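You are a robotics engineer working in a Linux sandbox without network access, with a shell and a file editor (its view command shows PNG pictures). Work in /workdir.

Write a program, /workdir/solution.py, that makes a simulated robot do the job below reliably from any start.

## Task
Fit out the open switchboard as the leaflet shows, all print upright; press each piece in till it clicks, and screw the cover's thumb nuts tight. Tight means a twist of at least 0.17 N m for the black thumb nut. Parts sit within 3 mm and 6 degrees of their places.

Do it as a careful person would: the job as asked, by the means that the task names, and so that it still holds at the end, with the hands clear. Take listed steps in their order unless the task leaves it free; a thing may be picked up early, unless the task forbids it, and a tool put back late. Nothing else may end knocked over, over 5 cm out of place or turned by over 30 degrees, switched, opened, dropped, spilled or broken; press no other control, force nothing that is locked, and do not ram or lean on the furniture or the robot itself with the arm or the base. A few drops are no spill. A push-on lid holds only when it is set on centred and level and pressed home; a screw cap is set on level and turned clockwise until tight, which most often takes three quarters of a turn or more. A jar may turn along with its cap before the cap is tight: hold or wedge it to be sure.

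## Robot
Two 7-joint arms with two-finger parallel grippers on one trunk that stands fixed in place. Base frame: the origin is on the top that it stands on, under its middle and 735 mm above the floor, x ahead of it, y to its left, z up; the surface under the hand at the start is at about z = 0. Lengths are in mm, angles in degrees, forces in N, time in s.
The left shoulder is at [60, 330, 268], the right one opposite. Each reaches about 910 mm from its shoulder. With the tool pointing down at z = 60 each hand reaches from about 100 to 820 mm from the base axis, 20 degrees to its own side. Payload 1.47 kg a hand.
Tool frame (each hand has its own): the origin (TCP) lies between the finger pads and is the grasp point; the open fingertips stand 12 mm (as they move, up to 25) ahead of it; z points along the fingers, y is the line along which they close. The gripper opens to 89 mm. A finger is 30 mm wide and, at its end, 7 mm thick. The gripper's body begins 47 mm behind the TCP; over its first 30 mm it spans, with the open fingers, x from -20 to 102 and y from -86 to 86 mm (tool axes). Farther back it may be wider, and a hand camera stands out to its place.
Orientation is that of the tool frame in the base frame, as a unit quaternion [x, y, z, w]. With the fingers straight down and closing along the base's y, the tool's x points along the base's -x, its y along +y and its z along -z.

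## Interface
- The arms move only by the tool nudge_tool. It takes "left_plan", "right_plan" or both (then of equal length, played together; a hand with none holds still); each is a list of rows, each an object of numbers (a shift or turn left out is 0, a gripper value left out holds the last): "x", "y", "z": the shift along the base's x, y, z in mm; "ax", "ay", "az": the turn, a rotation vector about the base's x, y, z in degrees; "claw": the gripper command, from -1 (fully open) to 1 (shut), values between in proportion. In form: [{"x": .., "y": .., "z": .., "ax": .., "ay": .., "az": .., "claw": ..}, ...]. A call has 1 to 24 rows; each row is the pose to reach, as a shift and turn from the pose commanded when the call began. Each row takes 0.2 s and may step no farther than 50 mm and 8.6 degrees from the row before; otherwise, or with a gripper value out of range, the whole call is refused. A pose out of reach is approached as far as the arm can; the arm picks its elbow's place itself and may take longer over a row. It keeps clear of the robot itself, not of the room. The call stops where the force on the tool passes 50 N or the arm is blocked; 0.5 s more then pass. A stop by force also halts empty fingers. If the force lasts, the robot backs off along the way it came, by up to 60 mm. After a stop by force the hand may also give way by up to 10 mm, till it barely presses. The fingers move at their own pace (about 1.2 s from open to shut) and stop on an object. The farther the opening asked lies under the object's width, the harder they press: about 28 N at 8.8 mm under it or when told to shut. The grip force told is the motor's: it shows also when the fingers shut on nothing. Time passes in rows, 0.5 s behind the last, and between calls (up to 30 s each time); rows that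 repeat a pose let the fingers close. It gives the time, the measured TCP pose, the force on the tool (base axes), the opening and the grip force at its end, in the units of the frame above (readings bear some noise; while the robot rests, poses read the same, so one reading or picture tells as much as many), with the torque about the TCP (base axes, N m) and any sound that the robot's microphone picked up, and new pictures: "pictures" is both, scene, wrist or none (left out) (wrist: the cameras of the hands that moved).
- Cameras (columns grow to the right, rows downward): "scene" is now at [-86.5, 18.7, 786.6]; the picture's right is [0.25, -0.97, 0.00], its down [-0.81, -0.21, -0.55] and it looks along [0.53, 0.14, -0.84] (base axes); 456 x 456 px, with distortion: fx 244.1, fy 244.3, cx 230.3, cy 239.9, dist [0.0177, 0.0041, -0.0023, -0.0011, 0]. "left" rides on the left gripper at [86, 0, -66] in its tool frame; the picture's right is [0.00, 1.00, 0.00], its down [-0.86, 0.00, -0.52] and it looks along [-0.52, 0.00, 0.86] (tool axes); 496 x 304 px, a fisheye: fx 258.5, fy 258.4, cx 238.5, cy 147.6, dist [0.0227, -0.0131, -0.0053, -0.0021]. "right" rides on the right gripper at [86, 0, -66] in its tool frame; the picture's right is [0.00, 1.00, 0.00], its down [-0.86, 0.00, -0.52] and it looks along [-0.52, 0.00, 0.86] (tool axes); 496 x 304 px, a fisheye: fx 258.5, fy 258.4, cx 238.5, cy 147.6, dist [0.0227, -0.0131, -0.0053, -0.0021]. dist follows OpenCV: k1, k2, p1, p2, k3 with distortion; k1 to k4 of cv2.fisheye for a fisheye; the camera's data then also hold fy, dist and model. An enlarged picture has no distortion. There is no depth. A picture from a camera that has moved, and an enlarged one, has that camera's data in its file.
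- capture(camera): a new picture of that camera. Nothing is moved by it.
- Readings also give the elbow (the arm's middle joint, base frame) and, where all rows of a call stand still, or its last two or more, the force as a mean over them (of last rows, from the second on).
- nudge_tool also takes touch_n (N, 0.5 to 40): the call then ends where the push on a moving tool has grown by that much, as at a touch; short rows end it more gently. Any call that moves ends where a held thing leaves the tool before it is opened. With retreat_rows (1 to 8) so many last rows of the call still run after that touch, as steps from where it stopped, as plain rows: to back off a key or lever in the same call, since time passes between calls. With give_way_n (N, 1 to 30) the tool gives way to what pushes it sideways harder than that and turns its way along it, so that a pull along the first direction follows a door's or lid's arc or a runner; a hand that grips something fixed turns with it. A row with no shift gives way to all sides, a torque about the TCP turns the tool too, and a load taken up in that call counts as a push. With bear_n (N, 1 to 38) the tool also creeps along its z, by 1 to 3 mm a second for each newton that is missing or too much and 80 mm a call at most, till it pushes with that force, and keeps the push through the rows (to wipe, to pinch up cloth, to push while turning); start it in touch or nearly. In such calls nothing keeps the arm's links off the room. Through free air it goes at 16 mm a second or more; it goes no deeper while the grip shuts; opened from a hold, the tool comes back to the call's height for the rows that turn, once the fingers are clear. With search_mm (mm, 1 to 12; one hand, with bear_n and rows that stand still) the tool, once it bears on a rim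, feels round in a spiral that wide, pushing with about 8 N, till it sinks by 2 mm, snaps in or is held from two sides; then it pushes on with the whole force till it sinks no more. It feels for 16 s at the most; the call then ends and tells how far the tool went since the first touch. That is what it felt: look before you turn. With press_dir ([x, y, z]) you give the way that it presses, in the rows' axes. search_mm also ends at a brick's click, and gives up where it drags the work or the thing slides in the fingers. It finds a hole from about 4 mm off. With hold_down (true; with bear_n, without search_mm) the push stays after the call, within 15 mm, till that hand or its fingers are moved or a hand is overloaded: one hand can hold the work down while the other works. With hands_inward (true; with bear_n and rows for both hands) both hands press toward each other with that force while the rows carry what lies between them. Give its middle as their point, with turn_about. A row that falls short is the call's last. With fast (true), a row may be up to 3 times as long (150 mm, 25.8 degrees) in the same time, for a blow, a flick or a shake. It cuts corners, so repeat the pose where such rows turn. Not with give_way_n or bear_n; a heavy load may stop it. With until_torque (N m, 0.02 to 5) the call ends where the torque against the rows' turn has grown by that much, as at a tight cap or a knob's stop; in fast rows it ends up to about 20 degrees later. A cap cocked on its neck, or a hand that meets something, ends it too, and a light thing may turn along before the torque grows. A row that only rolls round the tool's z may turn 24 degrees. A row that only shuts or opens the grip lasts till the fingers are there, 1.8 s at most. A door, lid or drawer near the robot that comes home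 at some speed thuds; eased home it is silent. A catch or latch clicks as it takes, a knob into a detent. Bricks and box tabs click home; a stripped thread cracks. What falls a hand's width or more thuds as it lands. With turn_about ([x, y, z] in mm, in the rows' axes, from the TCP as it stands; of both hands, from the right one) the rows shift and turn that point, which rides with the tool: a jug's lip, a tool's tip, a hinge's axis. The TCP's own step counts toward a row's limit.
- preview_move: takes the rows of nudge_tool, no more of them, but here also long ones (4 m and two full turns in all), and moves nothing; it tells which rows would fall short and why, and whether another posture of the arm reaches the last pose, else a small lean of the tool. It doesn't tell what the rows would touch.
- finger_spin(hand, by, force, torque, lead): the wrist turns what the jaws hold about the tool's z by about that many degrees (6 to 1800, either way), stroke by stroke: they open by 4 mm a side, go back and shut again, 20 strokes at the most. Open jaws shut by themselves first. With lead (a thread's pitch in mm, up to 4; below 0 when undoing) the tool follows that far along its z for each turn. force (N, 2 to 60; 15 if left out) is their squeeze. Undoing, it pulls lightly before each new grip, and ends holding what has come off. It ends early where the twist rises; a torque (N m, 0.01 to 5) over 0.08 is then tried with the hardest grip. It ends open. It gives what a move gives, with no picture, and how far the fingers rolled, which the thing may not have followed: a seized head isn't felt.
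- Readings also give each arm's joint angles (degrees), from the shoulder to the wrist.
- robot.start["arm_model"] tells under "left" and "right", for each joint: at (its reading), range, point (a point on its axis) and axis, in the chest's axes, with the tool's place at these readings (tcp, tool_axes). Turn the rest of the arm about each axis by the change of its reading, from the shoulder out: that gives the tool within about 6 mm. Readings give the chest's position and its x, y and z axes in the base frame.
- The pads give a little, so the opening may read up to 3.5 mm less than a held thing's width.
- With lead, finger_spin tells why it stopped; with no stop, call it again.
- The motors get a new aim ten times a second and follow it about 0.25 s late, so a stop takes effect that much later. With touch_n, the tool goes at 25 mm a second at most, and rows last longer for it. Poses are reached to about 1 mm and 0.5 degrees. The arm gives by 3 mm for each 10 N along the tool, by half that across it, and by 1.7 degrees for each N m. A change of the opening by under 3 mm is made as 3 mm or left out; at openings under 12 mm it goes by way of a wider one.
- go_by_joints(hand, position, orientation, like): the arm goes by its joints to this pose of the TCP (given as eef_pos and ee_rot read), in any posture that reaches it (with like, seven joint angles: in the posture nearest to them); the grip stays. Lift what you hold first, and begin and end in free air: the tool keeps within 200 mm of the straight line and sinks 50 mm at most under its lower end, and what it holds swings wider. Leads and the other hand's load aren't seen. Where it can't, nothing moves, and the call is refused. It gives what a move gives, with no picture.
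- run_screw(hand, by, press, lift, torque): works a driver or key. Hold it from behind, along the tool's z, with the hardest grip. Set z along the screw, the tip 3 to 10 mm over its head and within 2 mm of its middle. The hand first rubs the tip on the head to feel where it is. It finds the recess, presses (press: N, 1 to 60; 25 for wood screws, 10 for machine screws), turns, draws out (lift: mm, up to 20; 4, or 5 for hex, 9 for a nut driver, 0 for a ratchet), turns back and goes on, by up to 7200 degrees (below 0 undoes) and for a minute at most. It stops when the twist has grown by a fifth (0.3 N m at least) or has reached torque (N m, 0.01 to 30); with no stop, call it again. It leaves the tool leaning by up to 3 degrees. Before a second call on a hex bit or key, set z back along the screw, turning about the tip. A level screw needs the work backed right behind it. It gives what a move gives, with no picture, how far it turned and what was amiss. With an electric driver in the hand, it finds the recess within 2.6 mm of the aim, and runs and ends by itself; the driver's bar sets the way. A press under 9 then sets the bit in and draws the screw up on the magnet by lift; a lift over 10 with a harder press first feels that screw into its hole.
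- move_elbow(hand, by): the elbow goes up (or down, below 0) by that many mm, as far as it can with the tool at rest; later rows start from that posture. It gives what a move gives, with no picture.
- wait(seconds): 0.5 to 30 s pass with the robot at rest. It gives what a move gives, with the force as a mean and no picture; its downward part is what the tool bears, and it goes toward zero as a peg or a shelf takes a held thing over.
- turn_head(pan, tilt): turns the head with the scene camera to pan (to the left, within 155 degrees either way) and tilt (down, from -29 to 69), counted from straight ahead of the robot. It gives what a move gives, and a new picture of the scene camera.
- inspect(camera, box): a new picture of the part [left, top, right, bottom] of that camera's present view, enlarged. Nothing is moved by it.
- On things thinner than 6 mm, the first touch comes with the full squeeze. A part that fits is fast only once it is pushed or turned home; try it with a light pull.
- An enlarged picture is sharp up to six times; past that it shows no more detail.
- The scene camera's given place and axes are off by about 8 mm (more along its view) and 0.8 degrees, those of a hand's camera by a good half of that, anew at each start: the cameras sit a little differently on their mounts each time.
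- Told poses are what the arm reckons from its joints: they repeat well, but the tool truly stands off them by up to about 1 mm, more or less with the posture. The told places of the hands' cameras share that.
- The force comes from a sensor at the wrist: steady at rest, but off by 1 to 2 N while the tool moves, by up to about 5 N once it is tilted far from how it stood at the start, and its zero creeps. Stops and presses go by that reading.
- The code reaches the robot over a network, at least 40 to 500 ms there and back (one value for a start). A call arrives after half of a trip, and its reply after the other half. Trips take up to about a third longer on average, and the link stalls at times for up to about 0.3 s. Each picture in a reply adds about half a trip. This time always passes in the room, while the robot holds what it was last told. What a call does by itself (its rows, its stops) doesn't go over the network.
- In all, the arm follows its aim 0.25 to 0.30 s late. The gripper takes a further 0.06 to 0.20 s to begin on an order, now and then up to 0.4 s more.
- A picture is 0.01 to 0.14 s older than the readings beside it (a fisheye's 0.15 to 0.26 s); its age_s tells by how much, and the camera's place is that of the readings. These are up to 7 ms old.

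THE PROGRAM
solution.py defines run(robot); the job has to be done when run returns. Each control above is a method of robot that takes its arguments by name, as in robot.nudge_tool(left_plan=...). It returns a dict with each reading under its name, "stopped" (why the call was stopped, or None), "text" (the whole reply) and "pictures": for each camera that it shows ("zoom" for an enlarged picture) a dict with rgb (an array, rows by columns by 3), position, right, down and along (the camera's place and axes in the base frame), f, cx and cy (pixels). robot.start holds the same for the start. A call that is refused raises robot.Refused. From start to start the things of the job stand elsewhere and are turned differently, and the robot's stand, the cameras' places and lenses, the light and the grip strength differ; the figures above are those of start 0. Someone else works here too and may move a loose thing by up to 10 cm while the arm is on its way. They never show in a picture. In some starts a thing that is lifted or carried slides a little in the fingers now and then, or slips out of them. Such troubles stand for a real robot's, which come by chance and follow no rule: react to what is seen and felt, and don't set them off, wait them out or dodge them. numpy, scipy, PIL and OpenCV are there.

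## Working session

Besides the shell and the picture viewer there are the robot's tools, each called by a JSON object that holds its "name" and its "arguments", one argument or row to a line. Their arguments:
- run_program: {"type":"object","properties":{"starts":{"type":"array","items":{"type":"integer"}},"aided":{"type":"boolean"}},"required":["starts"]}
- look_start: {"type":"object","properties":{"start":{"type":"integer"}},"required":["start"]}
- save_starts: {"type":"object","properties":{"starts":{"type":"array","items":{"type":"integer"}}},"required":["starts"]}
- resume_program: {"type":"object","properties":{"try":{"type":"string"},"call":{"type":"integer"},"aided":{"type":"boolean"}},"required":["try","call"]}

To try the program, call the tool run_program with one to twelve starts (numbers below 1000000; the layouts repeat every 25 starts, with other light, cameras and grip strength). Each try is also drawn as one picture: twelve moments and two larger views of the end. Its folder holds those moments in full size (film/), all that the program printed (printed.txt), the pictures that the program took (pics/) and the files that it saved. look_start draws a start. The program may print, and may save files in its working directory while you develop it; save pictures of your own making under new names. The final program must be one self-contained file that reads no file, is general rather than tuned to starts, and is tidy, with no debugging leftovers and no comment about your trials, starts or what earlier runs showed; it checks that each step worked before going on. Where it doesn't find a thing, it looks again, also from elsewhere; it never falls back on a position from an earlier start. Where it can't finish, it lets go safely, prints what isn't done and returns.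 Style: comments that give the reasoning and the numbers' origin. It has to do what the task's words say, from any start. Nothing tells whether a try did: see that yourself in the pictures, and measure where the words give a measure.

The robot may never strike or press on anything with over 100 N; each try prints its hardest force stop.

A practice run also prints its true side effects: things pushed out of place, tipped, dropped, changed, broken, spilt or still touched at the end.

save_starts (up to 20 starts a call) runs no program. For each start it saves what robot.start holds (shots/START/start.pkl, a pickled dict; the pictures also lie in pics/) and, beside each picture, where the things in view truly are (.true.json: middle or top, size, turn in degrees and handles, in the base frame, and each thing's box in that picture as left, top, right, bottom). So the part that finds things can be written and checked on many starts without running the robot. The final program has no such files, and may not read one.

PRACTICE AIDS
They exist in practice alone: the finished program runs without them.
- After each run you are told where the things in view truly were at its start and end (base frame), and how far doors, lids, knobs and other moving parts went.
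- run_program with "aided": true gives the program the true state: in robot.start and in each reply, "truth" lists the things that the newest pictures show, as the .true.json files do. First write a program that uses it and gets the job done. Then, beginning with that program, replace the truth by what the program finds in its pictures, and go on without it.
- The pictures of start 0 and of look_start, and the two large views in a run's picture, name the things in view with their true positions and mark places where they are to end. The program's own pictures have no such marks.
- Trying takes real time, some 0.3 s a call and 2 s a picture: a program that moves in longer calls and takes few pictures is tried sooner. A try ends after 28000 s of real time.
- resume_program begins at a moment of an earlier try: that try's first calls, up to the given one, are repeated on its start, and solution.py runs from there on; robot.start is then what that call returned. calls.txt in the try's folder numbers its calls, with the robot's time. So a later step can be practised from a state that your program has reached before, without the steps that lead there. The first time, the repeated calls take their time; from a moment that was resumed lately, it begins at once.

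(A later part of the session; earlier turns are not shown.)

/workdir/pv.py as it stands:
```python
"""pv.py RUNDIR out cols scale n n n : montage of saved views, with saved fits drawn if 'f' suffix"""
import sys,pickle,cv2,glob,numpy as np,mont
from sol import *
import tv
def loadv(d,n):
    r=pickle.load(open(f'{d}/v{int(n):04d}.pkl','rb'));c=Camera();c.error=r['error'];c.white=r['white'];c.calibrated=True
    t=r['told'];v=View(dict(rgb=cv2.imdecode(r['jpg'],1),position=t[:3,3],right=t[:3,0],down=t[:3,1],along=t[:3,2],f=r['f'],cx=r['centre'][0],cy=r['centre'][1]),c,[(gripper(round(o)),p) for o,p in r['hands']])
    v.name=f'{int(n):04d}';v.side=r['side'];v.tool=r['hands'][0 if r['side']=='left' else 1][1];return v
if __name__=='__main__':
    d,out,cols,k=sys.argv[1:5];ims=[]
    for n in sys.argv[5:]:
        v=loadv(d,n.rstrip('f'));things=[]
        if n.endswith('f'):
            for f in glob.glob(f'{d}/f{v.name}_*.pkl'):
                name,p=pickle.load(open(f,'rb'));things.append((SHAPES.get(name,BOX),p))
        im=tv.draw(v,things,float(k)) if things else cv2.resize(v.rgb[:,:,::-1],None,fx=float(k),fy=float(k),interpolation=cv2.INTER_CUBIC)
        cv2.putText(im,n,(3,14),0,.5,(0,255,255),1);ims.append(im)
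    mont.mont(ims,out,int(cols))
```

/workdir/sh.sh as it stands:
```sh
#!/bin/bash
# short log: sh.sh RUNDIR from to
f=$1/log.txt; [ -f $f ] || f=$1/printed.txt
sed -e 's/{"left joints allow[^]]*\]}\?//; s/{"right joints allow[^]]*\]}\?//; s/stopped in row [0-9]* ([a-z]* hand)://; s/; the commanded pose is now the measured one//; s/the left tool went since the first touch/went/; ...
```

```bash
cd /workdir; ./sh.sh runs/026_start34 39 66 220;  echo; ./sh.sh runs/026_start36 68 90 200 | cut -c1-200; echo; ./sh.sh runs/026_start34 455 532 170
```

```text
[40] t55 go_by_ l [523.9 392.6 238.9] F [0.0, -0.3, -0.1] o 88.9 g 0.0 
[41] box [509.3 366.4 0. ] [ 0. 0. 45.1] [(array([-7.4, -1.4, -4.8]), array([ 0.6, 0.4, -0.7])), (array([ 0.9, 1.8, 11.8]), array([-2.8, 1.2, 0.6]))]
[41] search 16s missing [] cover [751. 585. 11.] [0 0 1] 1.25; blue bar [559. 106. 6.] [0 1 0] 0.09; green bar [622. 266. 6.] [0 1 0] 0.12; cartridge [514. 151. 7.] [-1 0 0] 0.10; nut [708. 244. 9.] [0 0 1] 1.00; nut [66
[41] PICK blue bar right [559. 105.6 5.5] score 1.35 merit 0.35 w 64.0 o 78.0 z [ 0. -0. -10.]
[42] t75 go_by_ r [559. 106.2 133.5] [-149.1 -219. 133.5] F [-0.7, -1.0, 0.1] o 88.9 g 0.2 
[43] t76 r {'open': 78.0} [559.5 106. 133.9] [-148.9 -219.4 133.9] F [-0.7, -0.1, 0.0] o 78.1 g 0.1 
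[45] t82 r T8 [560.6 103.9 21.7] [-149.6 -221.7 21.7] F [0.1, -0.3, 0.5] o 78.1 g 0.2 
[45] miss [ 0.3 -0.3 -0.2] [ 0.3 0.2 -0.2]
[46] t84 r {'open': 0.0} [560.5 103.8 24.2] [-149.7 -221.7 24.2] F [-1.0, -1.9, 4.9] o 0.0 g 20.4 
[46] TROUBLE At the blue bar: the fingers stopped at 0.0 mm on the blue bar.
[47] t86 r {'open': 9.0} [560.6 104.2 24.9] [-149.4 -221.5 24.9] F [0.0, 0.8, 1.7] o 9.7 g 0.0 
[48] t87 r [560.1 102.6 130. ] [-150.9 -222.3 130. ] F [-0.1, -0.5, -0.8] o 9.9 g 0.0 
[48] LOOKAROUND [560.3 104.2 21.9]
[49] t89 go_by_ r [ 355.6 -329.8 353.7] [-601.4 -382.8 353.7] F [-0.1, -0.2, 0.3] o 9.9 g 0.1 
[50] t91 go_by_ l [594.4 136.5 306.4] [-102.6 -222.6 306.4] F [0.1, 0.2, 0.6] o 88.9 g 0.0 
[52] t93 go_by_ l [539.5 147. 306.7] [-134. -176.3 306.7] F [0.1, -0.1, 0.3] o 88.9 g 0.0 
[54] t100 go_by_ l [513. 97.7 307. ] [-187.6 -192.4 307. ] F [-0.1, 0.0, 0.3] o 88.9 g 0.1 
[56] t102 go_by_ l [551.9 57.4 306. ] [-188.7 -248.4 306. ] F [-0.3, 0.0, 0.3] o 88.9 g 0.0 
[58] t104 go_by_ l [602.1 81.6 306.2] [-136.1 -266.8 306.2] F [-0.2, 0.1, 0.5] o 88.9 g 0.0 
[59] check blue bar 0.04 col 0.00 [-1.5 -2.4 -0. ] [-0. 0. 3.]
[59] search 0s missing [] cover [751. 585. 11.] [0 0 1] 1.25; green bar [622. 266. 6.] [0 1 0] 0.12; cartridge [514. 151. 7.] [-1 0 0] 0.10; nut [708. 244. 9.] [0 0 1] 1.00; nut [662. 320. 8.] [0 0 1] 1.00; leakage switc
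[59] PICK blue bar left [600.1 192.6 5.5] score 1.25 merit 0.25 w 64.0 o 78.0 z [ -0. 0. -10.]
[60] t110 go_by_ l [607.6 189.1 133.9] [ -56.1 -194.8 133.9] F [0.2, 0.2, 0.5] o 88.9 g 0.0 
[61] t112 l {'open': 78.0} [607.6 189.3 133.6] [ -55.9 -194.7 133.6] F [-0.2, 0.0, 0.4] o 78.1 g 0.2 
[63] t117 l T8 [607.2 188.1 22.2] [ -57.1 -195.2 22.2] F [-0.1, 0.0, 0.4] o 78.1 g 0.0 
[63] miss [-0.3 -0.4 0.3] [-0.1 0.1 0.1]
[64] t119 l {'open': 0.0} [607.2 188.3 22.7] [ -56.9 -195.1 22.7] F [-0.3, 0.0, 0.7] o 64.0 g 26.8 
[65] t120 l [606.5 188.8 121.6] [ -57.1 -194.3 121.6] F [-0.2, 0.0, -0.2] o 64.0 g 27.7 
[65] PUTDOWN
[66] sight blue bar 0.95 col 0.96 tool on piece [ 0.8 0.9 -0.9] [-0.2 -0.2 -0.1]

[68] t149 go_by_ r [460.3 209.9 270.5] [-147.4 -76.6 270.5] F [0.3, 0.2, -0.1] o 72.9 g 0.0 
[69] sure green bar 0.24
[69] PICK green bar left [566.4 157. 5.5] score 1.64 merit 0.64 w 21.1 o 35.1 z [ 0. -0. -10.]
[70] t154 go_by_ r [ 355.1 -330.3 353.9] [-604. -383.9 353.9] F [-0.1, -0.2, -0.1] o 72.9 g 0.1 
[71] t156 go_by_ l [566.1 156.4 133.5] [-110.5 -189.3 133.5] F [-0.1, -0.5, 0.0] o 19.7 g 0.1 
[72] t158 l {'open': 35.1} [566.7 156.9 133.8] [-109.7 -189.4 133.8] F [0.4, -0.2, -0.1] o 34.8 g 0.1 
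[74] t164 l T8 [566.2 157. 26.9] [-110. -189. 26.9] F [0.3, -0.1, 0.3] o 34.8 g 0.0 
[74] miss [-0.1 0. -0.1] [0. 0. 0.3]
[75] t165 l {'open': 0.0} [566.2 157. 27. ] [-110. -189. 27.] F [0.2, -0.3, 0.3] o 0.0 g 22.5 
[75] TROUBLE At the green bar: the fingers stopped at 0.0 mm on the green bar.
[76] t167 l {'open': 9.0} [566.2 157.1 27. ] [-109.9 -188.9 27. ] F [0.1, -0.1, 0.2] o 10.0 g 0.2 
[77] t168 l [565.5 157.7 134. ] [-110. -188. 134.] F [-0.3, -0.5, -0.3] o 10.0 g 0.0 
[77] LOOKAROUND [566.3 157. 27. ]
[78] t172 go_by_ l [608.5 178.7 307.3] [ -64.8 -203.6 307.3] F [0.0, -0.1, -0.2] o 10.0 g 0.0 
[80] t175 go_by_ l [559.3 204.4 306.9] [ -81.3 -150.6 306.9] F [0.1, -0.1, -0.1] o 10.0 g 0.2 
[82] t182 go_by_ l [519.6 164.1 306.3] [-137.9 -151. 306.3] F [-0.2, -0.2, 0.2] o 10.0 g 0.1 
[84] t185 go_by_ l [545. 114.9 307. ] [-154.8 -203.7 307. ] F [0.1, 0.2, 0.0] o 10.0 g 0.1 
[86] t188 go_by_ l [600.2 123.4 306.7] [-109.8 -236.8 306.7] F [-0.1, 0.0, -0.2] o 10.0 g 0.0 
[87] check green bar 0.04 col 0.00 [1.5 2.4 0. ] [ 0. -0. -3.4]
[87] fit find_fallen green bar 0.56 shift [-0.7 4.3 0.1] turn [-1.4 0.4 0.6]
[87] fit find_fallen green bar 0.54 shift [-0.2 1.8 -2. ] turn [-14.4 1.3 0.2]
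[87] fit find_fallen green bar 0.65 shift [-1.8 0. 1.9] turn [17.4 1. 0. ]
[87] fit find_fallen green bar 0.65 shift [ 0.2 -0.1 1.7] turn [-17.4 -1.1 -0. ]
[87] fit find_fallen green bar 0.56 shift [-0.7 3. -2.4] turn [-16. 0.4 0.4]
[87] fit find_fallen green bar 0.56 shift [-0.8 -4.4 -0.1] turn [ 1.4 -0.4 0.5]
[87] fit find_fallen green bar 0.65 shift [ 0.1 -0.7 1.2] turn [ 2.6 1. -0.2]
[87] fit find_fallen green bar 0.66 shift [0.2 0. 3.5] turn [-32.3 -1.1 0.1]
[87] fit find_fallen green bar 0.65 shift [ 0.6 1.6 -0.8] turn [-12.1 1. -0.3]
[87] fit find_fallen green bar 0.57 shift [ 0.1 -3.8 -3. ] turn [26.9 -1. 0.4]
[87] fit find_fallen green bar 0.65 shift [ 1. -1.6 -0.6] turn [12. -1. -0.3]
[87] fit find_fallen green bar 0.65 shift [0.2 0.8 0.2] turn [-2.6 -1. -0.2]
[87] fit find_fallen green bar 0.56 shift [-0. -3. -0.8] turn [16. -0.5 0.4]
[87] fit find_fallen green bar 0.56 shift [-0.7 4.5 3.1] turn [13.3 0.3 0.6]
[87] fit find_fallen green bar 0.56 shift [-0.8 -4.6 2.9] turn [-13.2 -0.3 0.6]
[87] fit find_fallen green bar 0.65 shift [0.9 0.4 2.8] turn [32.1 1.1 0.1]
[87] fit find_fallen green bar 0.65 shift [-0.1 2.6 -2.8] turn [-26.7 1. -0.4]
[87] fit find_fallen green bar 0.65 shift [-1.4 -2.5 -3. ] turn [26.7 -1. -0.4]
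[87] fit find_fallen green bar 0.53 shift [ 1. 2.9 -3. ] turn [-26.7 1. -0.6]
[87] fit find_fallen green bar 0.53 shift [-0.7 -2.4 -3.9] turn [26.7 -1. -0.6]
[87] fit find_fallen green bar 0.65 shift [ 2.5 -0.6 -6.6] turn [-56.3 0.8 -0.8]
[87] fit find_fallen green bar 0.65 shift [ 1.3 -1. -5.7] turn [56.3 -6.1 -4.1]
[87] fit find_fallen green bar 0.36 shift [-2.7 5.9 1. ] turn [-1. 0.7 0.9]
[87] fit find_fallen green bar 0.32 shift [ 1. -0.8 -1.6] turn [12.1 -1.1 0.5]
[87] fit find_fallen green bar 0.38 shift [-0.8 1.7 2.6] turn [-18. -1.3 -0.3]
[87] fit find_fallen green bar 0.36 shift [ 1.3 -5.9 0.8] turn [ 0.9 -0.7 1. ]
[87] fit find_fallen green bar 0.52 shift [-1.8 0.6 -1.7] turn [9.7 0.2 0.9]
[87] fit find_fallen green bar 0.53 shift [-1.8 0.1 -1.5] turn [-8.6 -0.3 0.7]
[87] fit find_fallen green bar 0.41 shift [3.6 1.3 1.8] turn [-17.7 -1.2 -0.1]
[87] fit find_fallen green bar 0.20 shift [-0.2 -0.8 -2.4] turn [-11.3 -7. 3.9]
[87] fit find_fallen green bar 0.39 shift [-7.7 -5.8 1.3] turn [ 1.6 -0.7 0.5]
[87] fit find_fallen green bar 0.52 shift [-3.5 1.2 -4.1] turn [-5.1 0.3 0.9]
[87] fit find_fallen green bar 0.38 shift [ 1.9 -1.4 1.8] turn [17.9 1.3 -0.6]
[87] fit find_fallen green bar 0.32 shift [-2.4 0.9 -0.7] turn [-11.8 7. -0.6]
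[87] fit find_fallen green bar 0.65 shift [ 4.6 -8.7 -4.2] turn [12. -1. -0.3]
[87] fit find_fallen green bar 0.56 shift [-3.1 10.4 -1.6] turn [-15.6 -4.6 14.8]
[87] fit find_fallen green bar 0.66 shift [-4.8 9.8 -6. ] turn [-26.7 6.8 -2.1]
[87] fit find_fallen green bar 0.38 shift [ 2.5 -0. -1. ] turn [-11.5 1.2 -0.5]
[87] fit find_fallen green bar 0.40 shift [-5.1 -1.3 2. ] turn [17.6 1.3 -0.2]
[87] fit find_fallen green bar 0.40 shift [ 4.7 0.3 -1.5] turn [11.3 -1.2 -0.3]
[87] fit find_fallen green bar 0.43 shift [-0.5 0.1 -0.6] turn [-9.4 2.6 0.2]
[87] fit find_fallen green bar 0.35 shift [ 2.7 5.9 -4.7] turn [-30.6 0.7 0.7]
[87] fit find_fallen green bar 0.32 shift [ 1.6 -1.8 -2.7] turn [26. -1.1 0.4]
[87] fit find_fallen green bar 0.66 shift [-4.8 8.1 5.2] turn [32.2 6.9 1.6]
[87] fit find_fallen green bar 0.56 shift [ 3.2 10.4 -0.8] turn [-15.6 5.5 -13.9]
[87] fit find_fallen green bar 0.45 shift [-1.3 -1.8 -0.4] turn [15.6 -0.6 0.8]
[87] fit find_fallen green bar 0.43 shift [-1.4 -0.4 -0.7] turn [ 9.4 -2.6 0.2]
[87] fit find_fallen green bar 0.38 shift [ 1.8 -1.4 3.2] turn [32.7 1.4 -0.5]
[87] fit find_fallen green bar 0.39 shift [8.8 6. 0.5] turn [-1.3 0.7 0.5]
[87] fit find_fallen green bar 0.56 shift [ -2.5 -10.6 -1.6] turn [ 15.6 -5.5 -13.9]
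[87] fit find_fallen green bar 0.65 shift [1.3 7.1 2.1] turn [ 3.1 3.7 -15.1]
[87] fit find_fallen green bar 0.36 shift [ 1. 2.1 -1. ] turn [-25.5 1. -0.6]
[87] fit find_fallen green bar 0.66 shift [-3.6 1.5 3.4] turn [47. -4.7 -2. ]
[87] fit find_fallen green bar 0.36 shift [ 3. -6.2 3.4] turn [-13.8 -0.5 1.2]
[87] fit find_fallen green bar 0.43 shift [ 5.6 -1.6 -1.8] turn [26. -1.1 -0.7]
[87] fit find_fallen green bar 0.56 shift [ 4. -10.2 -1.6] turn [15.6 4.6 14.7]
[87] fit find_fallen green bar 0.33 shift [-1.3 1.2 -3.2] turn [-25.2 1.1 0.4]
[87] fit find_fallen green bar 0.43 shift [-5.7 0. -1.7] turn [-11.3 1.2 -0.3]
[87] fit find_fallen green bar 0.57 shift [-1.6 -6.7 2.1] turn [-24.2 -0.3 0.8]
[87] fit find_fallen green bar 0.37 shift [-0.1 -2.3 -1.4] turn [14. -1.8 -0.3]
[87] FALLEN green bar 0.66 (array([529.6, 200.6, 6.5]), array([ 0. , -10. , 0.4])) 21s
[87] search 22s missing [] cover [727. 653. 11.] [0 0 1] 1.22; nut [459. 69. 8.] [0 0 1] 1.00; cartridge [606. 239. 7.] [1 0 0] 0.02; nut [664. 190. 8.] [0 0 1] 1.00; green breaker [442. 12. 37.] [0 0
[87] PICK green bar right [529.6 200.6 6.5] score 1.35 merit 0.35 w 64.0 o 78.0 z [ -0.4 0.2 -10. ]
[88] t213 go_by_ l [454.7 475.5 381. ] [ 36.6 115. 381. ] F [-0.1, 0.3, -0.2] o 10.0 g 0.1 
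[89] t216 go_by_ r [534.2 198.4 134.1] [-103.3 -137.1 134.1] F [0.4, 0.0, 0.3] o 72.9 g 0.2 
[90] t217 r {'open': 78.0} [534.6 198.1 134.2] [-103.2 -137.6 134.2] F [0.4, 0.2, 0.3] o 78.0 g 0.1 

[455] t1080 finger l {'by': 1080, 'force': 20, 'torque': 0.26, 'lead': 0.5} [579.8 502.4 93.5] [146.1 46.1 93.5] F [-0.6, -0.2, -0.1] o 35.2 g 0.1 {'fingers rolled': 910.
[456] t1081 l T8 [580.7 503.8 91.2] [147.8 46.4 91.2] F [-0.5, -0.2, 0.0] o 35.2 g 0.1 
[456] miss [ 0.4 0.4 -0.9] [0. 0. 0.]
[457] t1140 finger l {'by': 1080, 'force': 20, 'torque': 0.26, 'lead': 0.5} [579.6 502.8 89.3] [146.3 46.5 89.3] F [-0.4, 0.1, 0.1] o 35.2 g 0.0 {'fingers rolled': 930.0,
[458] t1141 l T8 [580.8 502.9 93. ] [147.2 45.7 93. ] F [-0.5, 0.0, -0.1] o 35.2 g 0.0 
[458] miss [ 0.5 -0.5 0.9] [0. 0. 0.]
[459] t1185 finger l {'by': 1080, 'force': 20, 'torque': 0.26, 'lead': 0.5} [579.9 502.7 92.3] [146.4 46.2 92.3] F [-0.3, -0.1, -0.2] o 35.6 g 0.0 TW {'fingers rolled': 3
[460] t1186 l {'open': 34.0} [579.9 502.7 92.3] [146.4 46.2 92.3] F [-0.4, -0.2, -0.2] o 35.6 g 0.1 
[461] t1186 l [578.1 502.6 162. ] [145.1 47.4 162. ] F [-0.3, -0.1, -0.4] o 35.6 g 0.0 
[462] fit is_home nut 0.86 shift [-0.7 0.1 2.6] turn [ 0. -0.1 -0. ]
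[462] PICK blank right [554.5 205.9 8.5] score 1.44 merit 0.44 w 23.0 o 37.0 z [ 0. 0. -10.]
[463] t1194 go_by_ r [534.2 191.1 134. ] [-106.5 -141.4 134. ] F [-0.7, -0.8, 0.8] o 58.7 g 0.1 
[464] t1195 r {'open': 37.0} [534.5 191.3 134. ] [-106.1 -141.5 134. ] F [-0.9, -0.6, 0.6] o 36.7 g 0.0 
[466] t1200 r T8 [552.7 201.3 34. ] [ -86.2 -147.3 34. ] F [-0.6, -1.1, 0.3] o 36.7 g 0.1 
[466] miss [ 0.4 -0. -0.5] [0.2 0.1 0.1]
[467] t1202 r {'open': 0.0} [552.6 201.5 34. ] [ -86.1 -147.1 34. ] F [-0.8, -0.9, 0.5] o 24.4 g 27.6 
[468] t1203 r [552.2 201.3 135.8] [ -86.6 -147. 135.8] F [-0.6, -1.0, 0.5] o 24.4 g 28.3 
[468] HANDOVER
[468] go_by_joints REFUSED it found no way there; nothing moved
[468] go_by_joints REFUSED it found no way there; nothing moved
[469] t1205 go_by_ r [478.8 209.3 142.7] [-132.7 -89.4 142.7] F [-0.2, -1.0, 0.0] o 24.4 g 27.7 
[470] t1207 go_by_ r [426.8 194. 152.7] [-180.3 -63.3 152.7] F [-0.4, -1.1, 0.7] o 24.4 g 27.1 
[471] t1211 go_by_ r [360.2 81.3 133.1] [-307.1 -95.8 133.1] F [-0.1, -1.6, 0.5] o 24.0 g 28.6 
[472] t1213 go_by_ l [359.4 173.1 200.9] [-242.7 -30.4 200.9] F [0.1, 0.1, -0.4] o 35.6 g 0.0 
[473] t1215 l {'open': 56.8} [359.5 173.1 200.9] [-242.6 -30.4 200.9] F [-0.1, 0.2, -0.5] o 56.3 g 0.1 
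[474] sight blank 0.41 col 0.62 tool on piece [-2.4 0.3 -1.4] [-0.7 0.1 0.1]
[475] t1219 l T8 [357.2 111.4 135.4] [-287.9 -72.4 135.4] F [-0.2, 0.3, -0.4] o 56.3 g 0.1 
[475] miss [-0.3 0.1 -0.6] [-0.1 -0. 0.1]
[476] t1221 l {'open': 0.0} [357.5 111.7 135.3] [-287.5 -72.4 135.3] F [-1.0, 0.6, 0.3] o 44.9 g 26.8 
[477] t1222 r {'open': 32.0} [360.6 81.2 132.9] [-306.9 -96.1 132.9] F [-0.2, -1.7, 0.6] o 31.9 g 0.1 
[478] t1223 r [360.5 30.9 181.7] [-342.6 -131.6 181.7] F [0.0, -1.3, 0.3] o 31.9 g 0.1 
[478] INSERT blank real 2055 cpu 48
[479] t1225 go_by_ r [ 355.4 -329.8 354.4] [-601.6 -382.7 354.4] F [-0.6, -0.4, 0.5] o 31.9 g 0.1 
[480] t1230 go_by_ l [585.1 442. 134.7] [107.1 -0.3 134.7] F [-0.4, -0.1, -0.3] o 44.9 g 26.7 
[481] sight blank 0.85 col 0.92 tool on piece [ 1.6 1.4 -0.7] [ 0.6 12. 0.4]
[481] TROUBLE At the blank: the blank sits badly in the fingers.
[481] PUTDOWN
[482] sight blank 0.86 col 0.92 tool on piece [ 1.5 1.5 -0.8] [ 0.6 12.1 0.4]
[483] t1233 go_by_ l [419.5 13.5 135.2] [-313.2 -185.6 135.2] F [-0.2, 0.1, -0.2] o 44.9 g 26.7 
[484] t1238 l T4 [419. 14.3 34.1] [-313. -184.7 34.1] F [-0.2, -0.1, 0.5] o 44.9 g 27.1 TOUCH 
[484] miss [0.3 0.6 2.1] [ 0. 0. -0.1]
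[485] t1240 l {'open': 53.8} [418. 14. 34.2] [-313.9 -184.2 34.2] F [-0.2, 0.1, -0.2] o 53.9 g 0.1 
[486] t1241 l [438.7 15.7 133.4] [-298.1 -197.7 133.4] F [-0.3, 0.3, -0.5] o 53.9 g 0.0 
[486] PICK blank left [408.3 12.6 11.5] score 2.00 merit 1.00 w 44.8 o 58.8 z [ 0. 0. -10.]
[487] t1243 go_by_ l [416.8 12.2 134.4] [-316.1 -184.6 134.4] F [-0.3, -0.4, -0.1] o 53.9 g 0.0 
[488] t1244 l {'open': 58.8} [416.5 12.5 134.2] [-316.1 -184.2 134.2] F [-0.4, -0.1, -0.2] o 58.7 g 0.0 
[490] t1249 l T8 [417.5 13.1 34.6] [-314.9 -184.5 34.6] F [-0.4, 0.1, -0.1] o 58.7 g 0.2 
[490] miss [ 0.5 0.2 -0.4] [ 0.1 -0. -0.1]
[491] t1250 l {'open': 0.0} [417.5 13.1 34.6] [-314.9 -184.5 34.6] F [-0.5, 0.0, 0.1] o 44.9 g 28.2 
[492] t1252 l [417.1 13.3 135.1] [-315.1 -184.1 135.1] F [-0.4, 0.1, -0.4] o 44.9 g 27.6 
[492] INSERT blank real 2093 cpu 49
[493] t1254 go_by_ l [585.3 443.4 134.1] [108.2 0.5 134.1] F [-0.5, 0.1, -0.4] o 44.9 g 27.0 
[494] sight blank 0.86 col 0.93 tool on piece [ 0.5 1. -0.8] [0.2 1.6 0.3]
[494] fit aim box 0.68 shift [ 1.4 -0.8 1.1] turn [-0.1 -0. -0. ]
[495] t1256 l T8 [587.4 444.5 109.7] [110.5 -0.2 109.7] F [-0.3, 0.1, -0.2] o 44.9 g 27.9 
[495] miss [ 0.4 -0.3 0. ] [-0. 0. 0.3]
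[496] sight blank 0.81 col 0.92 tool on piece [-0.5 1.5 -0.2] [-0.2 2.1 0.2]
[496] fit aim box 0.67 shift [-0.1 0.1 0.4] turn [-0. 0. -0.1]
[497] t1258 l T5 [587.1 445.1 85.5] [110.7 0.5 85.5] F [-0.8, -0.2, 1.0] o 44.9 g 27.4 TOUCH 
[497] miss [0.1 0. 4.2] [ 0.1 -0.1 -0. ]
[498] t1260 l {'bear_n': 10, 'give_way_n': 2} [587.2 445.1 85.1] [110.8 0.4 85.1] F [-2.2, -0.6, 9.3] o 44.9 g 27.4 
[499] t1262 l {'bear_n': 20, 'give_way_n': 2} [586.7 444.8 84.8] [110.2 0.5 84.8] F [-1.1, 0.4, 19.5] o 44.9 g 27.5 {'heard': 'snap'}
[500] t1265 l {'bear_n': 1, 'give_way_n': 1} [586.4 444.5 84.9] [109.8 0.5 84.9] F [2.2, 0.3, -0.4] o 44.9 g 27.3 
[501] t1266 l {'open': 53.8} [585.4 444.2 84.4] [108.9 1. 84.4] F [-0.5, 0.0, -0.2] o 53.9 g 0.0 
[502] t1267 l [585.7 444.4 154.7] [109.2 1. 154.7] F [-0.2, 0.0, -0.4] o 53.9 g 0.1 
[503] t1269 go_by_ r [144. 108.9 272.5] [-440.2 76.8 272.5] F [-1.5, -0.8, 0.4] o 31.9 g 0.1 
[504] sure blank 0.28
[504] PICK blank right [114.3 224.7 8.5] score 0.91 merit -0.09 w 23.0 o 37.0 z [-6.2 2.6 -7.4]
[505] t1273 go_by_ r [203.5 187.7 128.1] [-342.4 90.3 128.1] F [-0.4, -1.0, 0.9] o 31.9 g 0.0 
[506] t1274 r {'open': 37.0} [203.4 187.5 128. ] [-342.6 90.2 128. ] F [-0.2, -1.1, 0.8] o 36.7 g 0.2 
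[508] t1280 r T8 [121.7 221.8 30.9] [-376. 172.3 30.9] F [-0.1, -0.9, 0.9] o 36.7 g 0.0 
[508] miss [-0.8 -0.6 0.3] [ 0.1 -0.1 -0. ]
[509] t1282 r {'open': 0.0} [121.9 221.9 30.9] [-375.8 172.2 30.9] F [0.0, -0.8, 0.9] o 22.9 g 28.0 
[510] t1284 r [121. 222.9 130.5] [-375.8 173.6 130.5] F [0.0, -1.1, 0.7] o 22.9 g 27.9 
[510] HANDOVER
[511] t1287 go_by_ r [374.1 73.5 140.9] [-302.8 -111.1 140.9] F [-0.2, -1.1, 0.7] o 22.9 g 27.8 
[512] t1289 go_by_ l [359.3 173.7 201.2] [-242.3 -29.9 201.2] F [-0.3, 0.3, -0.7] o 53.9 g 0.1 
[513] t1291 l {'open': 56.8} [359.8 173.8 201.2] [-241.9 -30.2 201.2] F [-0.3, 0.4, -0.4] o 56.8 g 0.1 
[514] sight blank 0.77 col 0.88 tool on piece [-0.5 0.4 2.3] [0.2 0.2 0.4]
[515] t1295 l T8 [359. 108.4 138.8] [-288.8 -75.8 138.8] F [-0.4, 0.4, -0.5] o 56.8 g 0.1 
[515] miss [0.3 0.1 0. ] [-0.1 -0.3 -0. ]
[516] t1297 l {'open': 0.0} [358.6 108.2 138.9] [-289.2 -75.6 138.9] F [-0.8, 0.9, 0.2] o 44.9 g 27.6 
[517] t1299 r {'open': 32.0} [374.1 73.6 140.8] [-302.7 -111. 140.8] F [-0.5, -1.1, 0.7] o 31.9 g 0.1 
[518] t1300 r [374.2 23.6 190. ] [-338.1 -146.4 190. ] F [-0.4, -1.1, 0.6] o 31.9 g 0.0 
[518] INSERT blank real 2157 cpu 50
[519] t1302 go_by_ r [ 354.5 -330.3 354.8] [-602.6 -382.4 354.8] F [-1.1, -0.2, 0.8] o 31.9 g 0.0 
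[520] t1305 go_by_ l [597.9 455.7 135.5] [125.8 0.3 135.5] F [-0.6, 0.1, -0.3] o 44.9 g 27.9 
[521] sight blank 0.85 col 0.94 tool on piece [ 1.9 1.1 -1.3] [0.2 2.2 0.2]
[521] fit aim box 0.65 shift [ 1. -0.8 0.7] turn [-0.1 -0. 0.1]
[522] t1307 l T8 [597.6 455.9 110. ] [125.8 0.7 110. ] F [-0.5, 0.2, -0.2] o 44.9 g 27.5 
[522] miss [-0.4 -0.3 -0.2] [0. 0. 0.1]
[523] sight blank 0.88 col 0.92 tool on piece [ 1.6 1.5 -0.5] [0.3 2.6 0.2]
[523] fit aim box 0.69 shift [ 0.6 -0. 0.8] turn [-0. -0. -0.1]
[524] t1309 l T5 [598.2 456.3 85.6] [126.5 0.5 85.6] F [-1.3, 0.2, 1.0] o 44.9 g 27.2 TOUCH 
[524] miss [0.4 0.1 3.3] [-0.2 0.2 -0.2]
[525] t1312 l {'bear_n': 10, 'give_way_n': 2} [598.3 456.3 85.2] [126.6 0.4 85.2] F [-3.1, 0.6, 10.6] o 44.9 g 27.5 
[526] t1314 l {'bear_n': 20, 'give_way_n': 2} [597.8 456.1 84.5] [126.1 0.7 84.5] F [-2.6, 0.3, 19.6] o 44.9 g 27.0 {'heard': 'snap'}
[527] t1316 l {'bear_n': 1, 'give_way_n': 1} [597.3 455.6 84.7] [125.3 0.7 84.7] F [2.6, 0.1, 1.6] o 44.9 g 27.3 
[528] t1317 l {'open': 53.8} [596.1 455.5 83.4] [124.4 1.4 83.4] F [-0.5, 0.1, 0.0] o 53.9 g 0.1 
[529] t1318 l [596.4 457. 154.6] [125.7 2.3 154.6] F [-0.4, 0.0, -0.2] o 53.9 g 0.1 
```

```bash
cd /workdir; for d in runs/024* runs/026*; do echo == $d; grep -E "is_home|finger l" $d/log.txt | sed -e 's/{.by.*lead.: [0-9.]*}//; s/F \[.*g [0-9.]*//; s/the twist at the wrist rose to the torque asked for/TW/; s/  */ /g' | cut -c1-190; done; grep -h "finger l" runs/026_start34/log.txt | tail -1
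```

```text
== runs/024_start0
== runs/024_start2
== runs/024_start7
== runs/024_start8
== runs/026_start20
[151] fit is_home entry plate 0.74 shift [ 0.2 0.5 -0.5] turn [-0.3 -0.1 -0. ]
== runs/026_start23
[139] fit is_home entry plate 0.76 shift [ 0.1 -1.4 0.1] turn [ 0.5 -0.2 -0.3]
[442] fit is_home cover 0.70 shift [ 0.2 -0.2 1.5] turn [0.6 0.5 0.1]
[455] t988 finger l [373.1 296.2 92.6] [-146.2 45.1 92.6] {'fingers rolled': 1080.0, 'strokes': 7}
[457] t1052 finger l [373. 296.5 89.7] [-146.1 45.4 89.7] {'fingers rolled': 970.0, 'strokes': 6}
[459] t1087 finger l [373.7 297.4 92.5] [-145. 45.6 92.5] TW {'fingers rolled': 124.0, 'strokes': 3}
[462] fit is_home nut 0.76 shift [ 1.5 -1.5 0.8] turn [ 0.2 0.2 -0. ]
[475] t1169 finger l [581.5 502.9 92.9] [147.3 44.8 92.9] {'fingers rolled': 940.0, 'strokes': 6}
[477] t1230 finger l [580.1 502.9 90.3] [146.3 45.8 90.3] {'fingers rolled': 900.0, 'strokes': 6}
[479] t1266 finger l [580.1 503.2 90.5] [146.5 46. 90.5] TW {'fingers rolled': 318.0, 'strokes': 4}
[482] fit is_home nut 0.79 shift [ 0.2 -0.6 -0.3] turn [ 0.1 0.1 -0. ]
== runs/026_start34
[161] fit is_home entry plate 0.84 shift [-0. 0.1 0.6] turn [ 0.4 -0.2 -0.2]
[282] fit is_home cartridge 0.69 shift [-0.1 0.4 0.7] turn [-0.1 -0.1 -0.1]
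[421] fit is_home cover 0.75 shift [-0.3 0. -0.4] turn [-0.4 0.3 -0.4]
[434] t890 finger l [373.5 296.1 93.7] [-145.6 46.5 93.7] {'fingers rolled': 930.0, 'strokes': 6}
[436] t952 finger l [373.5 296. 90.4] [-145.7 46.4 90.4] {'fingers rolled': 940.0, 'strokes': 6}
[438] t989 finger l [373.7 296.8 91.7] [-145. 46.8 91.7] TW {'fingers rolled': 316.0, 'strokes': 4}
[441] fit is_home nut 0.84 shift [ 0.4 -0.2 2.4] turn [ 0. 0.1 -0. ]
[455] t1080 finger l [579.8 502.4 93.5] [146.1 46.1 93.5] {'fingers rolled': 910.0, 'strokes': 6}
[457] t1140 finger l [579.6 502.8 89.3] [146.3 46.5 89.3] {'fingers rolled': 930.0, 'strokes': 6}
[459] t1185 finger l [579.9 502.7 92.3] [146.4 46.2 92.3] TW {'fingers rolled': 386.0, 'strokes': 5}
[462] fit is_home nut 0.86 shift [-0.7 0.1 2.6] turn [ 0. -0.1 -0. ]
== runs/026_start36
[129] fit is_home entry plate 0.77 shift [ 0.1 1.1 -0.3] turn [-0.1 -0.1 0.1]
[379] fit is_home cover 0.68 shift [ 0.1 0.8 -0.1] turn [ 0.3 -0.4 0.6]
[392] t956 finger l [373.6 296.6 93.4] [-147.3 46. 93.4] {'fingers rolled': 930.0, 'strokes': 6}
[394] t1018 finger l [374.3 296.9 89.7] [-146.6 45.7 89.7] {'fingers rolled': 940.0, 'strokes': 6}
[396] t1054 finger l [374.1 296.8 90.8] [-146.8 45.8 90.8] TW {'fingers rolled': 324.0, 'strokes': 4}
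[399] fit is_home nut 0.81 shift [0.3 0.3 1.1] turn [-0. 0. -0.]
[412] t1150 finger l [580.4 504.9 94.5] [146.2 46.8 94.5] {'fingers rolled': 910.0, 'strokes': 6}
[414] t1221 finger l [580.1 503.3 90. ] [144.9 45.9 90. ] {'fingers rolled': 1080.0, 'strokes': 7}
[416] t1254 finger l [580.7 503.3 91.7] [145.3 45.5 91.7] TW {'fingers rolled': 213.0, 'strokes': 4}
[419] fit is_home nut 0.87 shift [-0.6 0.1 1.4] turn [-0. -0.1 -0. ]
[459]   t1185 finger l {'by': 1080, 'force': 20, 'torque': 0.26, 'lead': 0.5} [579.9 502.7  92.3] [146.4  46.2  92.3] F [-0.3, -0.1, -0.2] o 35.6 g 0.0 the twist at the wrist rose to the torque asked for {'fingers rolled': 386.0, 'strokes': 5}grep: runs/024_start0/log.txt: No such file or directory
grep: runs/024_start2/log.txt: No such file or directory
grep: runs/024_start7/log.txt: No such file or directory
grep: runs/024_start8/log.txt: No such file or directory
```

```bash
cd /workdir; ./sh.sh runs/026_start34 270 283 200; ./sh.sh runs/026_start34 294 306 200; for d in runs/026*; do echo $d; ./sh.sh $d | grep -E "INSERT|snap|search_mm" | sed -e 's/.*INSERT \([a-z ]*\) real.*/\n\1:/; s/.*l {\(.*\)} \[.*\] \[\(.*\)\] F \(\[.*\]\) o.*g [0-9.]* \(.*\)/\1 [\2] \4;/' | tr -d "\n'{}" | sed -e 's/give_way_n: 2//g; s/heard: //g; s/bear_n: //g;s/  */ /g' | cut -c1-1500; echo; done
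```

```text
[270] t546 l T8 [494.5 353.3 138.5] [-19.7 1.2 138.5] F [-0.2, -0.3, 0.0] o 38.7 g 28.1 
[270] miss [-0.4 0.2 -0.4] [-0.4 -0.1 -0.3]
[271] sight cartridge 0.83 col 0.91 tool on piece [ 1.3 1.3 -0.9] [1.3 1. 0.8]
[271] fit aim box 0.68 shift [-1. 1.4 0. ] turn [-0. 0.1 -0.1]
[272] t548 l T5 [493.8 353.4 90.8] [-20.1 1.8 90.8] F [-0.6, -0.4, 1.3] o 38.7 g 28.1 TOUCH 
[272] miss [-0. -0.2 4.1] [0.1 0. 0.3]
[273] t551 l {'bear_n': 10, 'give_way_n': 2} [494.6 353.2 90.6] [-19.7 1.1 90.6] F [-2.2, -0.2, 11.3] o 38.7 g 28.0 
[274] t553 l {'bear_n': 20, 'give_way_n': 2} [494.5 353.1 90.6] [-19.8 1.1 90.6] F [-2.5, 0.3, 20.6] o 38.7 g 27.5 
[275] t555 l {'bear_n': 30, 'give_way_n': 2} [494.5 353. 90.4] [-19.9 1. 90.4] F [-2.2, -0.9, 29.9] o 38.7 g 27.9 
[276] t557 l {'bear_n': 36, 'give_way_n': 2} [494.7 353. 87.1] [-19.7 0.9 87.1] F [-2.2, 1.1, 36.5] o 38.5 g 27.9 
[277] t559 l {'bear_n': 1, 'give_way_n': 1} [492.5 352.7 88.1] [-21.5 2.2 88.1] F [2.5, -0.5, 0.7] o 38.5 g 27.6 
[278] t561 l T4 [492.3 352.6 88.2] [-21.7 2.3 88.2] F [1.0, -0.2, 0.1] o 38.5 g 27.9 TOUCH 
[278] miss [-0.2 -0.1 -5.9] [ 0. -0.1 0.1]
[279] t562 l T5 [492.3 352.6 88.3] [-21.7 2.3 88.3] F [2.8, -0.1, -0.7] o 38.5 g 27.8 
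[279] miss [-0.2 -0.1 0.2] [ 0.1 -0.2 0.2]
[280] t563 l {'open': 47.8} [491.2 352.6 87.7] [-22.5 3.1 87.7] F [0.0, 0.0, 0.4] o 47.5 g 0.1 
[281] t564 l [489.4 353.2 157.8] [-23.4 4.7 157.8] F [-0.1, -0.2, -0.3] o 47.5 g 0.0 
[282] fit is_home cartridge 0.69 shift [-0.1 0.4 0.7] turn [-0.1 -0.1 -0.1]
[282] PICK green breaker left [310.5 204.6 37.3] score 2.00 merit 1.00 w 44.8 o 58.8 z [ -0. -0. -10.]
[283] t565 go_by_ l [316.2 210.4 138.7] [-246.8 26.5 138.7] F [0.2, -0.2, 0.3] o 47.5 g 0.2 
[294] t585 l {'bear_n': 10, 'give_way_n': 2} [509. 367.2 77.4] [ 0.4 0.8 77.4] F [-0.7, 0.0, 8.9] o 44.9 g 27.5 
[295] t587 l {'bear_n': 20, 'give_way_n': 2} [507.9 366.6 76.1] [-0.8 1.1 76.1] F [-1.2, -1.5, 18.6] o 44.9 g 28.0 {'heard': 'snap'}
[296] t589 l {'bear_n': 1, 'give_way_n': 1} [507.9 366.6 76.1] [-0.8 1.1 76.1] F [1.3, -0.3, 0.6] o 44.9 g 28.1 
[297] t590 l {'open': 53.8} [507.6 366.6 76. ] [-1. 1.3 76. ] F [0.1, -0.2, 0.2] o 54.3 g 0.1 
[298] t591 l [507. 366.9 146.3] [ -1.2 2. 146.3] F [-0.1, -0.2, 0.3] o 54.3 g 0.1 
[298] PICK green breaker left [450.3 52.7 37.3] score 2.00 merit 1.00 w 44.8 o 58.8 z [ -0. -0. -10.]
[299] t594 go_by_ r [ 355.1 -329.7 354.2] [-601.7 -382.4 354.2] F [-0.7, -0.2, 0.3] o 58.7 g 0.1 
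[300] t596 go_by_ l [456.5 59.6 139.5] [-254.5 -179.3 139.5] F [0.0, -0.2, 0.3] o 54.3 g 0.0 
[301] t598 l {'open': 58.8} [456.6 58.6 139.5] [-255.1 -180.1 139.5] F [0.1, -0.3, 0.3] o 59.2 g 0.0 
[303] t602 l T8 [455.8 57.9 68.1] [-256.2 -180. 68.1] F [-0.1, -0.3, 0.4] o 59.2 g 0.1 
[303] miss [-0.4 0.1 -0.9] [ 0.4 0.2 -0.1]
[304] t604 l {'open': 0.0} [456. 57.9 68.3] [-256. -180.1 68.3] F [-0.3, -0.3, 0.8] o 44.9 g 27.5 
[305] t605 l [455.8 57.5 168.3] [-256.5 -180.3 168.3] F [0.0, 0.1, -0.9] o 44.9 g 27.4 
[305] INSERT green breaker real 1033 cpu 37
[306] t607 go_by_ l [522.3 377.9 168.3] [ 17.4 -1.1 168.3] F [-0.1, -0.2, -0.7] o 44.9 g 27.6 
runs/026_start20
blue bar:20, [-87.1 64.4 58.7] snap;green bar:20, [84.2 65.5 59.1] snap;entry plate:main switch:20, [-109.3 0.1 76.5] snap;leakage switch:20, [-71.3 0.4 75.8] snap;surge base:20, [-36. 0.5 76.7] snap;cartridge:8, search_mm: 2 [-35.9 0.7 102.6] SANK went: [1.1, 1.1, -6.3];20, [-35.7 0.6 91. ] snap;cartridge:8, search_mm: 2 [-18.4 0.6 104.5] SANK went: [0.8, -0.1, -6.1];20, [-18.2 0.5 92.9] snap;green breaker:20, [ 0.2 0.9 76.5] snap;green breaker:20, [18.7 1.1 74.8] snap;blue breaker:20, [36.8 1.2 75.6] snap;yellow breaker:20, [54.3 1. 76.5] snap;blue breaker:20, [72.5 1.2 75.4] snap;yellow breaker:20, [90.6 1.2 76.3] snap;cover:cover:cover:cover:cover:cover:cover:cover:cover:cover:cover:cover:cover:cover:cover:cover:cover:cover:cover:cover:cover:cover:cover:cover:cover:cover:cover:cover:cover:

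runs/026_start23
blue bar:20, [-84.3 64.1 59.5] snap;green bar:20, [75.4 64.2 59.3] snap;entry plate:8, search_mm: 2 [ 0.3 91.7 51.9] went: [-0.6, 0.3, -0.3];main switch:20, [-105.5 -0.1 75.2] snap;leakage switch:20, [-69.7 -0. 75.3] snap;surge base:20, [-34.5 0.1 75.6] snap;cartridge:8, search_mm: 2 [-35.2 1. 104.4] SANK went: [0.0, 0.6, -7.0];20, [-34.4 0.4 93.7] snap;cartridge:8, search_mm: 2 [-18.8 0.3 98.7] SANK went: [0.7, 0.3, -6.5];20, [-18.5 0.1 91.9] snap;green breaker:20, [-0.9 0.4 75.8] snap;green breaker:20, [17.9 0.3 75.8] snap;blue breaker:20, [36.8 0.8 76.7] snap;yellow breaker:20, [53.6 0.5 76. ] snap;blue breaker:20, [73.2 0.7 76. ] snap;yellow breaker:20, [90.6 0.6 76.1] snap;cover:nut:nut:blank:20, [109.2 1.5 85.4] snap;blank:8, search_mm: 2 [126.7 1.2 87.3] went: [0.1, 0.0, -0.1];20, [126.7 1.4 86.1] snap;

runs/026_start34
blue bar:20, [-83.4 65.4 59. ] snap;green bar:30, [86.4 65.2 58.6] snap;entry plate:main switch:20, [-107.6 1.5 75.8] snap;leakage switch:20, [-69.3 1.4 75.5] snap;surge base:20, [-33. 1.4 74.8] snap;cartridge:8, search_mm: 2 [-36.6 1.4 98.2] SANK went: [0.1, 0.3, -10.8];20, [-36.2 1.4 91.2] snap;cartridge:green breaker:20, [-0.8 1.1 76.1] snap;green breaker:20, [17.9 1.2 75.1] snap;blue breaker:20, [36.7 1.1 76.4] snap;yellow breaker:20, [53.9 1. 76.1] snap;blue breaker:20, [73.2 1.2 75.9] snap;yellow breaker:20, [90.8 1. 75.5] snap;cover:nut:nut:5, search_mm: 3 [146.4 46. 95.7] SANK went: [0.2, -0.1, -0.1];blank:blank:20, [110.2 0.5 84.8] snap;blank:20, [126.1 0.7 84.5] snap;

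runs/026_start36
blue bar:30, [-86. 64.8 58.5] snap;green bar:30, [84.4 65.1 62. ] snap;entry plate:main switch:20, [-109.3 0.5 75.4] snap;leakage switch:20, [-72.9 0.7 76.2] snap;surge base:20, [-36.9 0.6 75.4] snap;cartridge:8, search_mm: 2 [-36.4 0.4 102.8] SANK went: [0.0, 0.4, -5.7];20, [-35.8 0.6 90.8] snap;cartridge:8, search_mm: 2 [-18.9 0.3 103. ] SANK went: [-0.3, -0.5, -5.6];20, [-18.6 0.5 90.6] snap;green breaker:20, [-0.2 0.9 76.2] snap;green breaker:20, [18.1 0.7 75.1] snap;blue breaker:20, [35.8 0.7 76.2] snap;yellow breaker:20, [54.1 0.7 78.4] snap;blue breaker:20, [72.5 0.6 75.5] snap;yellow breaker:20, [91.5 0.8 79.3] snap;cover:8, search_mm: 2 [60.6 60.4 81.9] went: [-1.2, -1.3, 0.0];nut:nut:blank:8, search_mm: 2 [109.8 0.9 85.5] went: [0.5, 0.3, -0.1];20, [109.1 1.6 84.6] snap;blank:20, [127.2 1.5 84.5] snap;
```

```bash
cd /workdir; grep -E "^\[(272|273|274|276|278)\]" runs/026_start34/log.txt | cut -c1-330; grep -E "^\[(25[5-9]|260)\]" runs/026_start34/log.txt | cut -c1-250; sed -n 270,280p runs/026_start34/calls.txt | cut -c1-300; ls runs/026_start34 | grep -v pkl; grep -h -o "'heard': '[a-z, ]*'" runs/026*/log.txt runs/024*/printed.txt | sort | uniq -c
```

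```text
[272]   t548 nudge_ l {'touch_n': 5} [493.8 353.4  90.8] [-20.1   1.8  90.8] F [-0.6, -0.4, 1.3] o 38.7 g 28.1 stopped in row 4 (left hand): TOUCH 
[272]       miss [-0.  -0.2  4.1] [0.1 0.  0.3]
[273]   t551 nudge_ l {'bear_n': 10, 'give_way_n': 2} [494.6 353.2  90.6] [-19.7   1.1  90.6] F [-2.2, -0.2, 11.3] o 38.7 g 28.0  
[274]   t553 nudge_ l {'bear_n': 20, 'give_way_n': 2} [494.5 353.1  90.6] [-19.8   1.1  90.6] F [-2.5, 0.3, 20.6] o 38.7 g 27.5  
[276]   t557 nudge_ l {'bear_n': 36, 'give_way_n': 2} [494.7 353.   87.1] [-19.7   0.9  87.1] F [-2.2, 1.1, 36.5] o 38.5 g 27.9  
[278]   t561 nudge_ l {'touch_n': 4} [492.3 352.6  88.2] [-21.7   2.3  88.2] F [1.0, -0.2, 0.1] o 38.5 g 27.9 stopped in row 5 (left hand): TOUCH 
[278]       miss [-0.2 -0.1 -5.9] [ 0.  -0.1  0.1]
[255]   t516 nudge_ r {'open': 63.8} [514.3 150.6 133.7] [-149.2 -155.9  133.7] F [-0.5, -0.5, 0.3] o 64.0 g 0.1  
[257]   t521 nudge_ r {'touch_n': 8} [512.7 149.8  30.2] [-150.9 -155.4   30.2] F [-0.6, -0.5, 0.5] o 64.0 g 0.2  
[257]       miss [ 0.  -0.4  0.4] [ 0.3 -0.1  0. ]
[258]   t523 nudge_ r {'open': 0.0} [512.8 149.8  30.3] [-150.8 -155.4   30.3] F [-0.6, -0.5, 0.9] o 49.9 g 27.2  
[259]   t524 nudge_ r  [512.4 149.9 130. ] [-151.1 -155.1  130. ] F [-0.4, -0.6, 0.0] o 49.9 g 26.6  
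[259] HANDOVER
[260]   t530 go_by_ r  [360.5  63.3 139.4] [-319.6 -108.7  139.4] F [0.2, -1.3, 0.2] o 49.9 g 27.1  
270 545.5 s nudge_tool
271 545.6 s inspect
272 548.5 s nudge_tool
273 550.7 s nudge_tool
274 552.9 s nudge_tool
275 555.0 s nudge_tool
276 557.2 s nudge_tool
277 559.4 s nudge_tool
278 560.9 s nudge_tool
279 561.6 s nudge_tool
280 562.6 s nudge_tool
calls.txt
film
film.png
log.txt
pics
printed.txt
solution.py
      1 'heard': 'pop'
    115 'heard': 'snap'
      4 'heard': 'thud'
```

```bash
cd /workdir; ls runs/026_start34/v02[5-8]*; python3 pv.py runs/026_start34 v/a.png 3 0.9 256 263 282
```

```text
runs/026_start34/v0256.pkl
runs/026_start34/v0263.pkl
runs/026_start34/v0269.pkl
runs/026_start34/v0271.pkl
runs/026_start34/v0282.pkl
runs/026_start34/v0285.pkl
```

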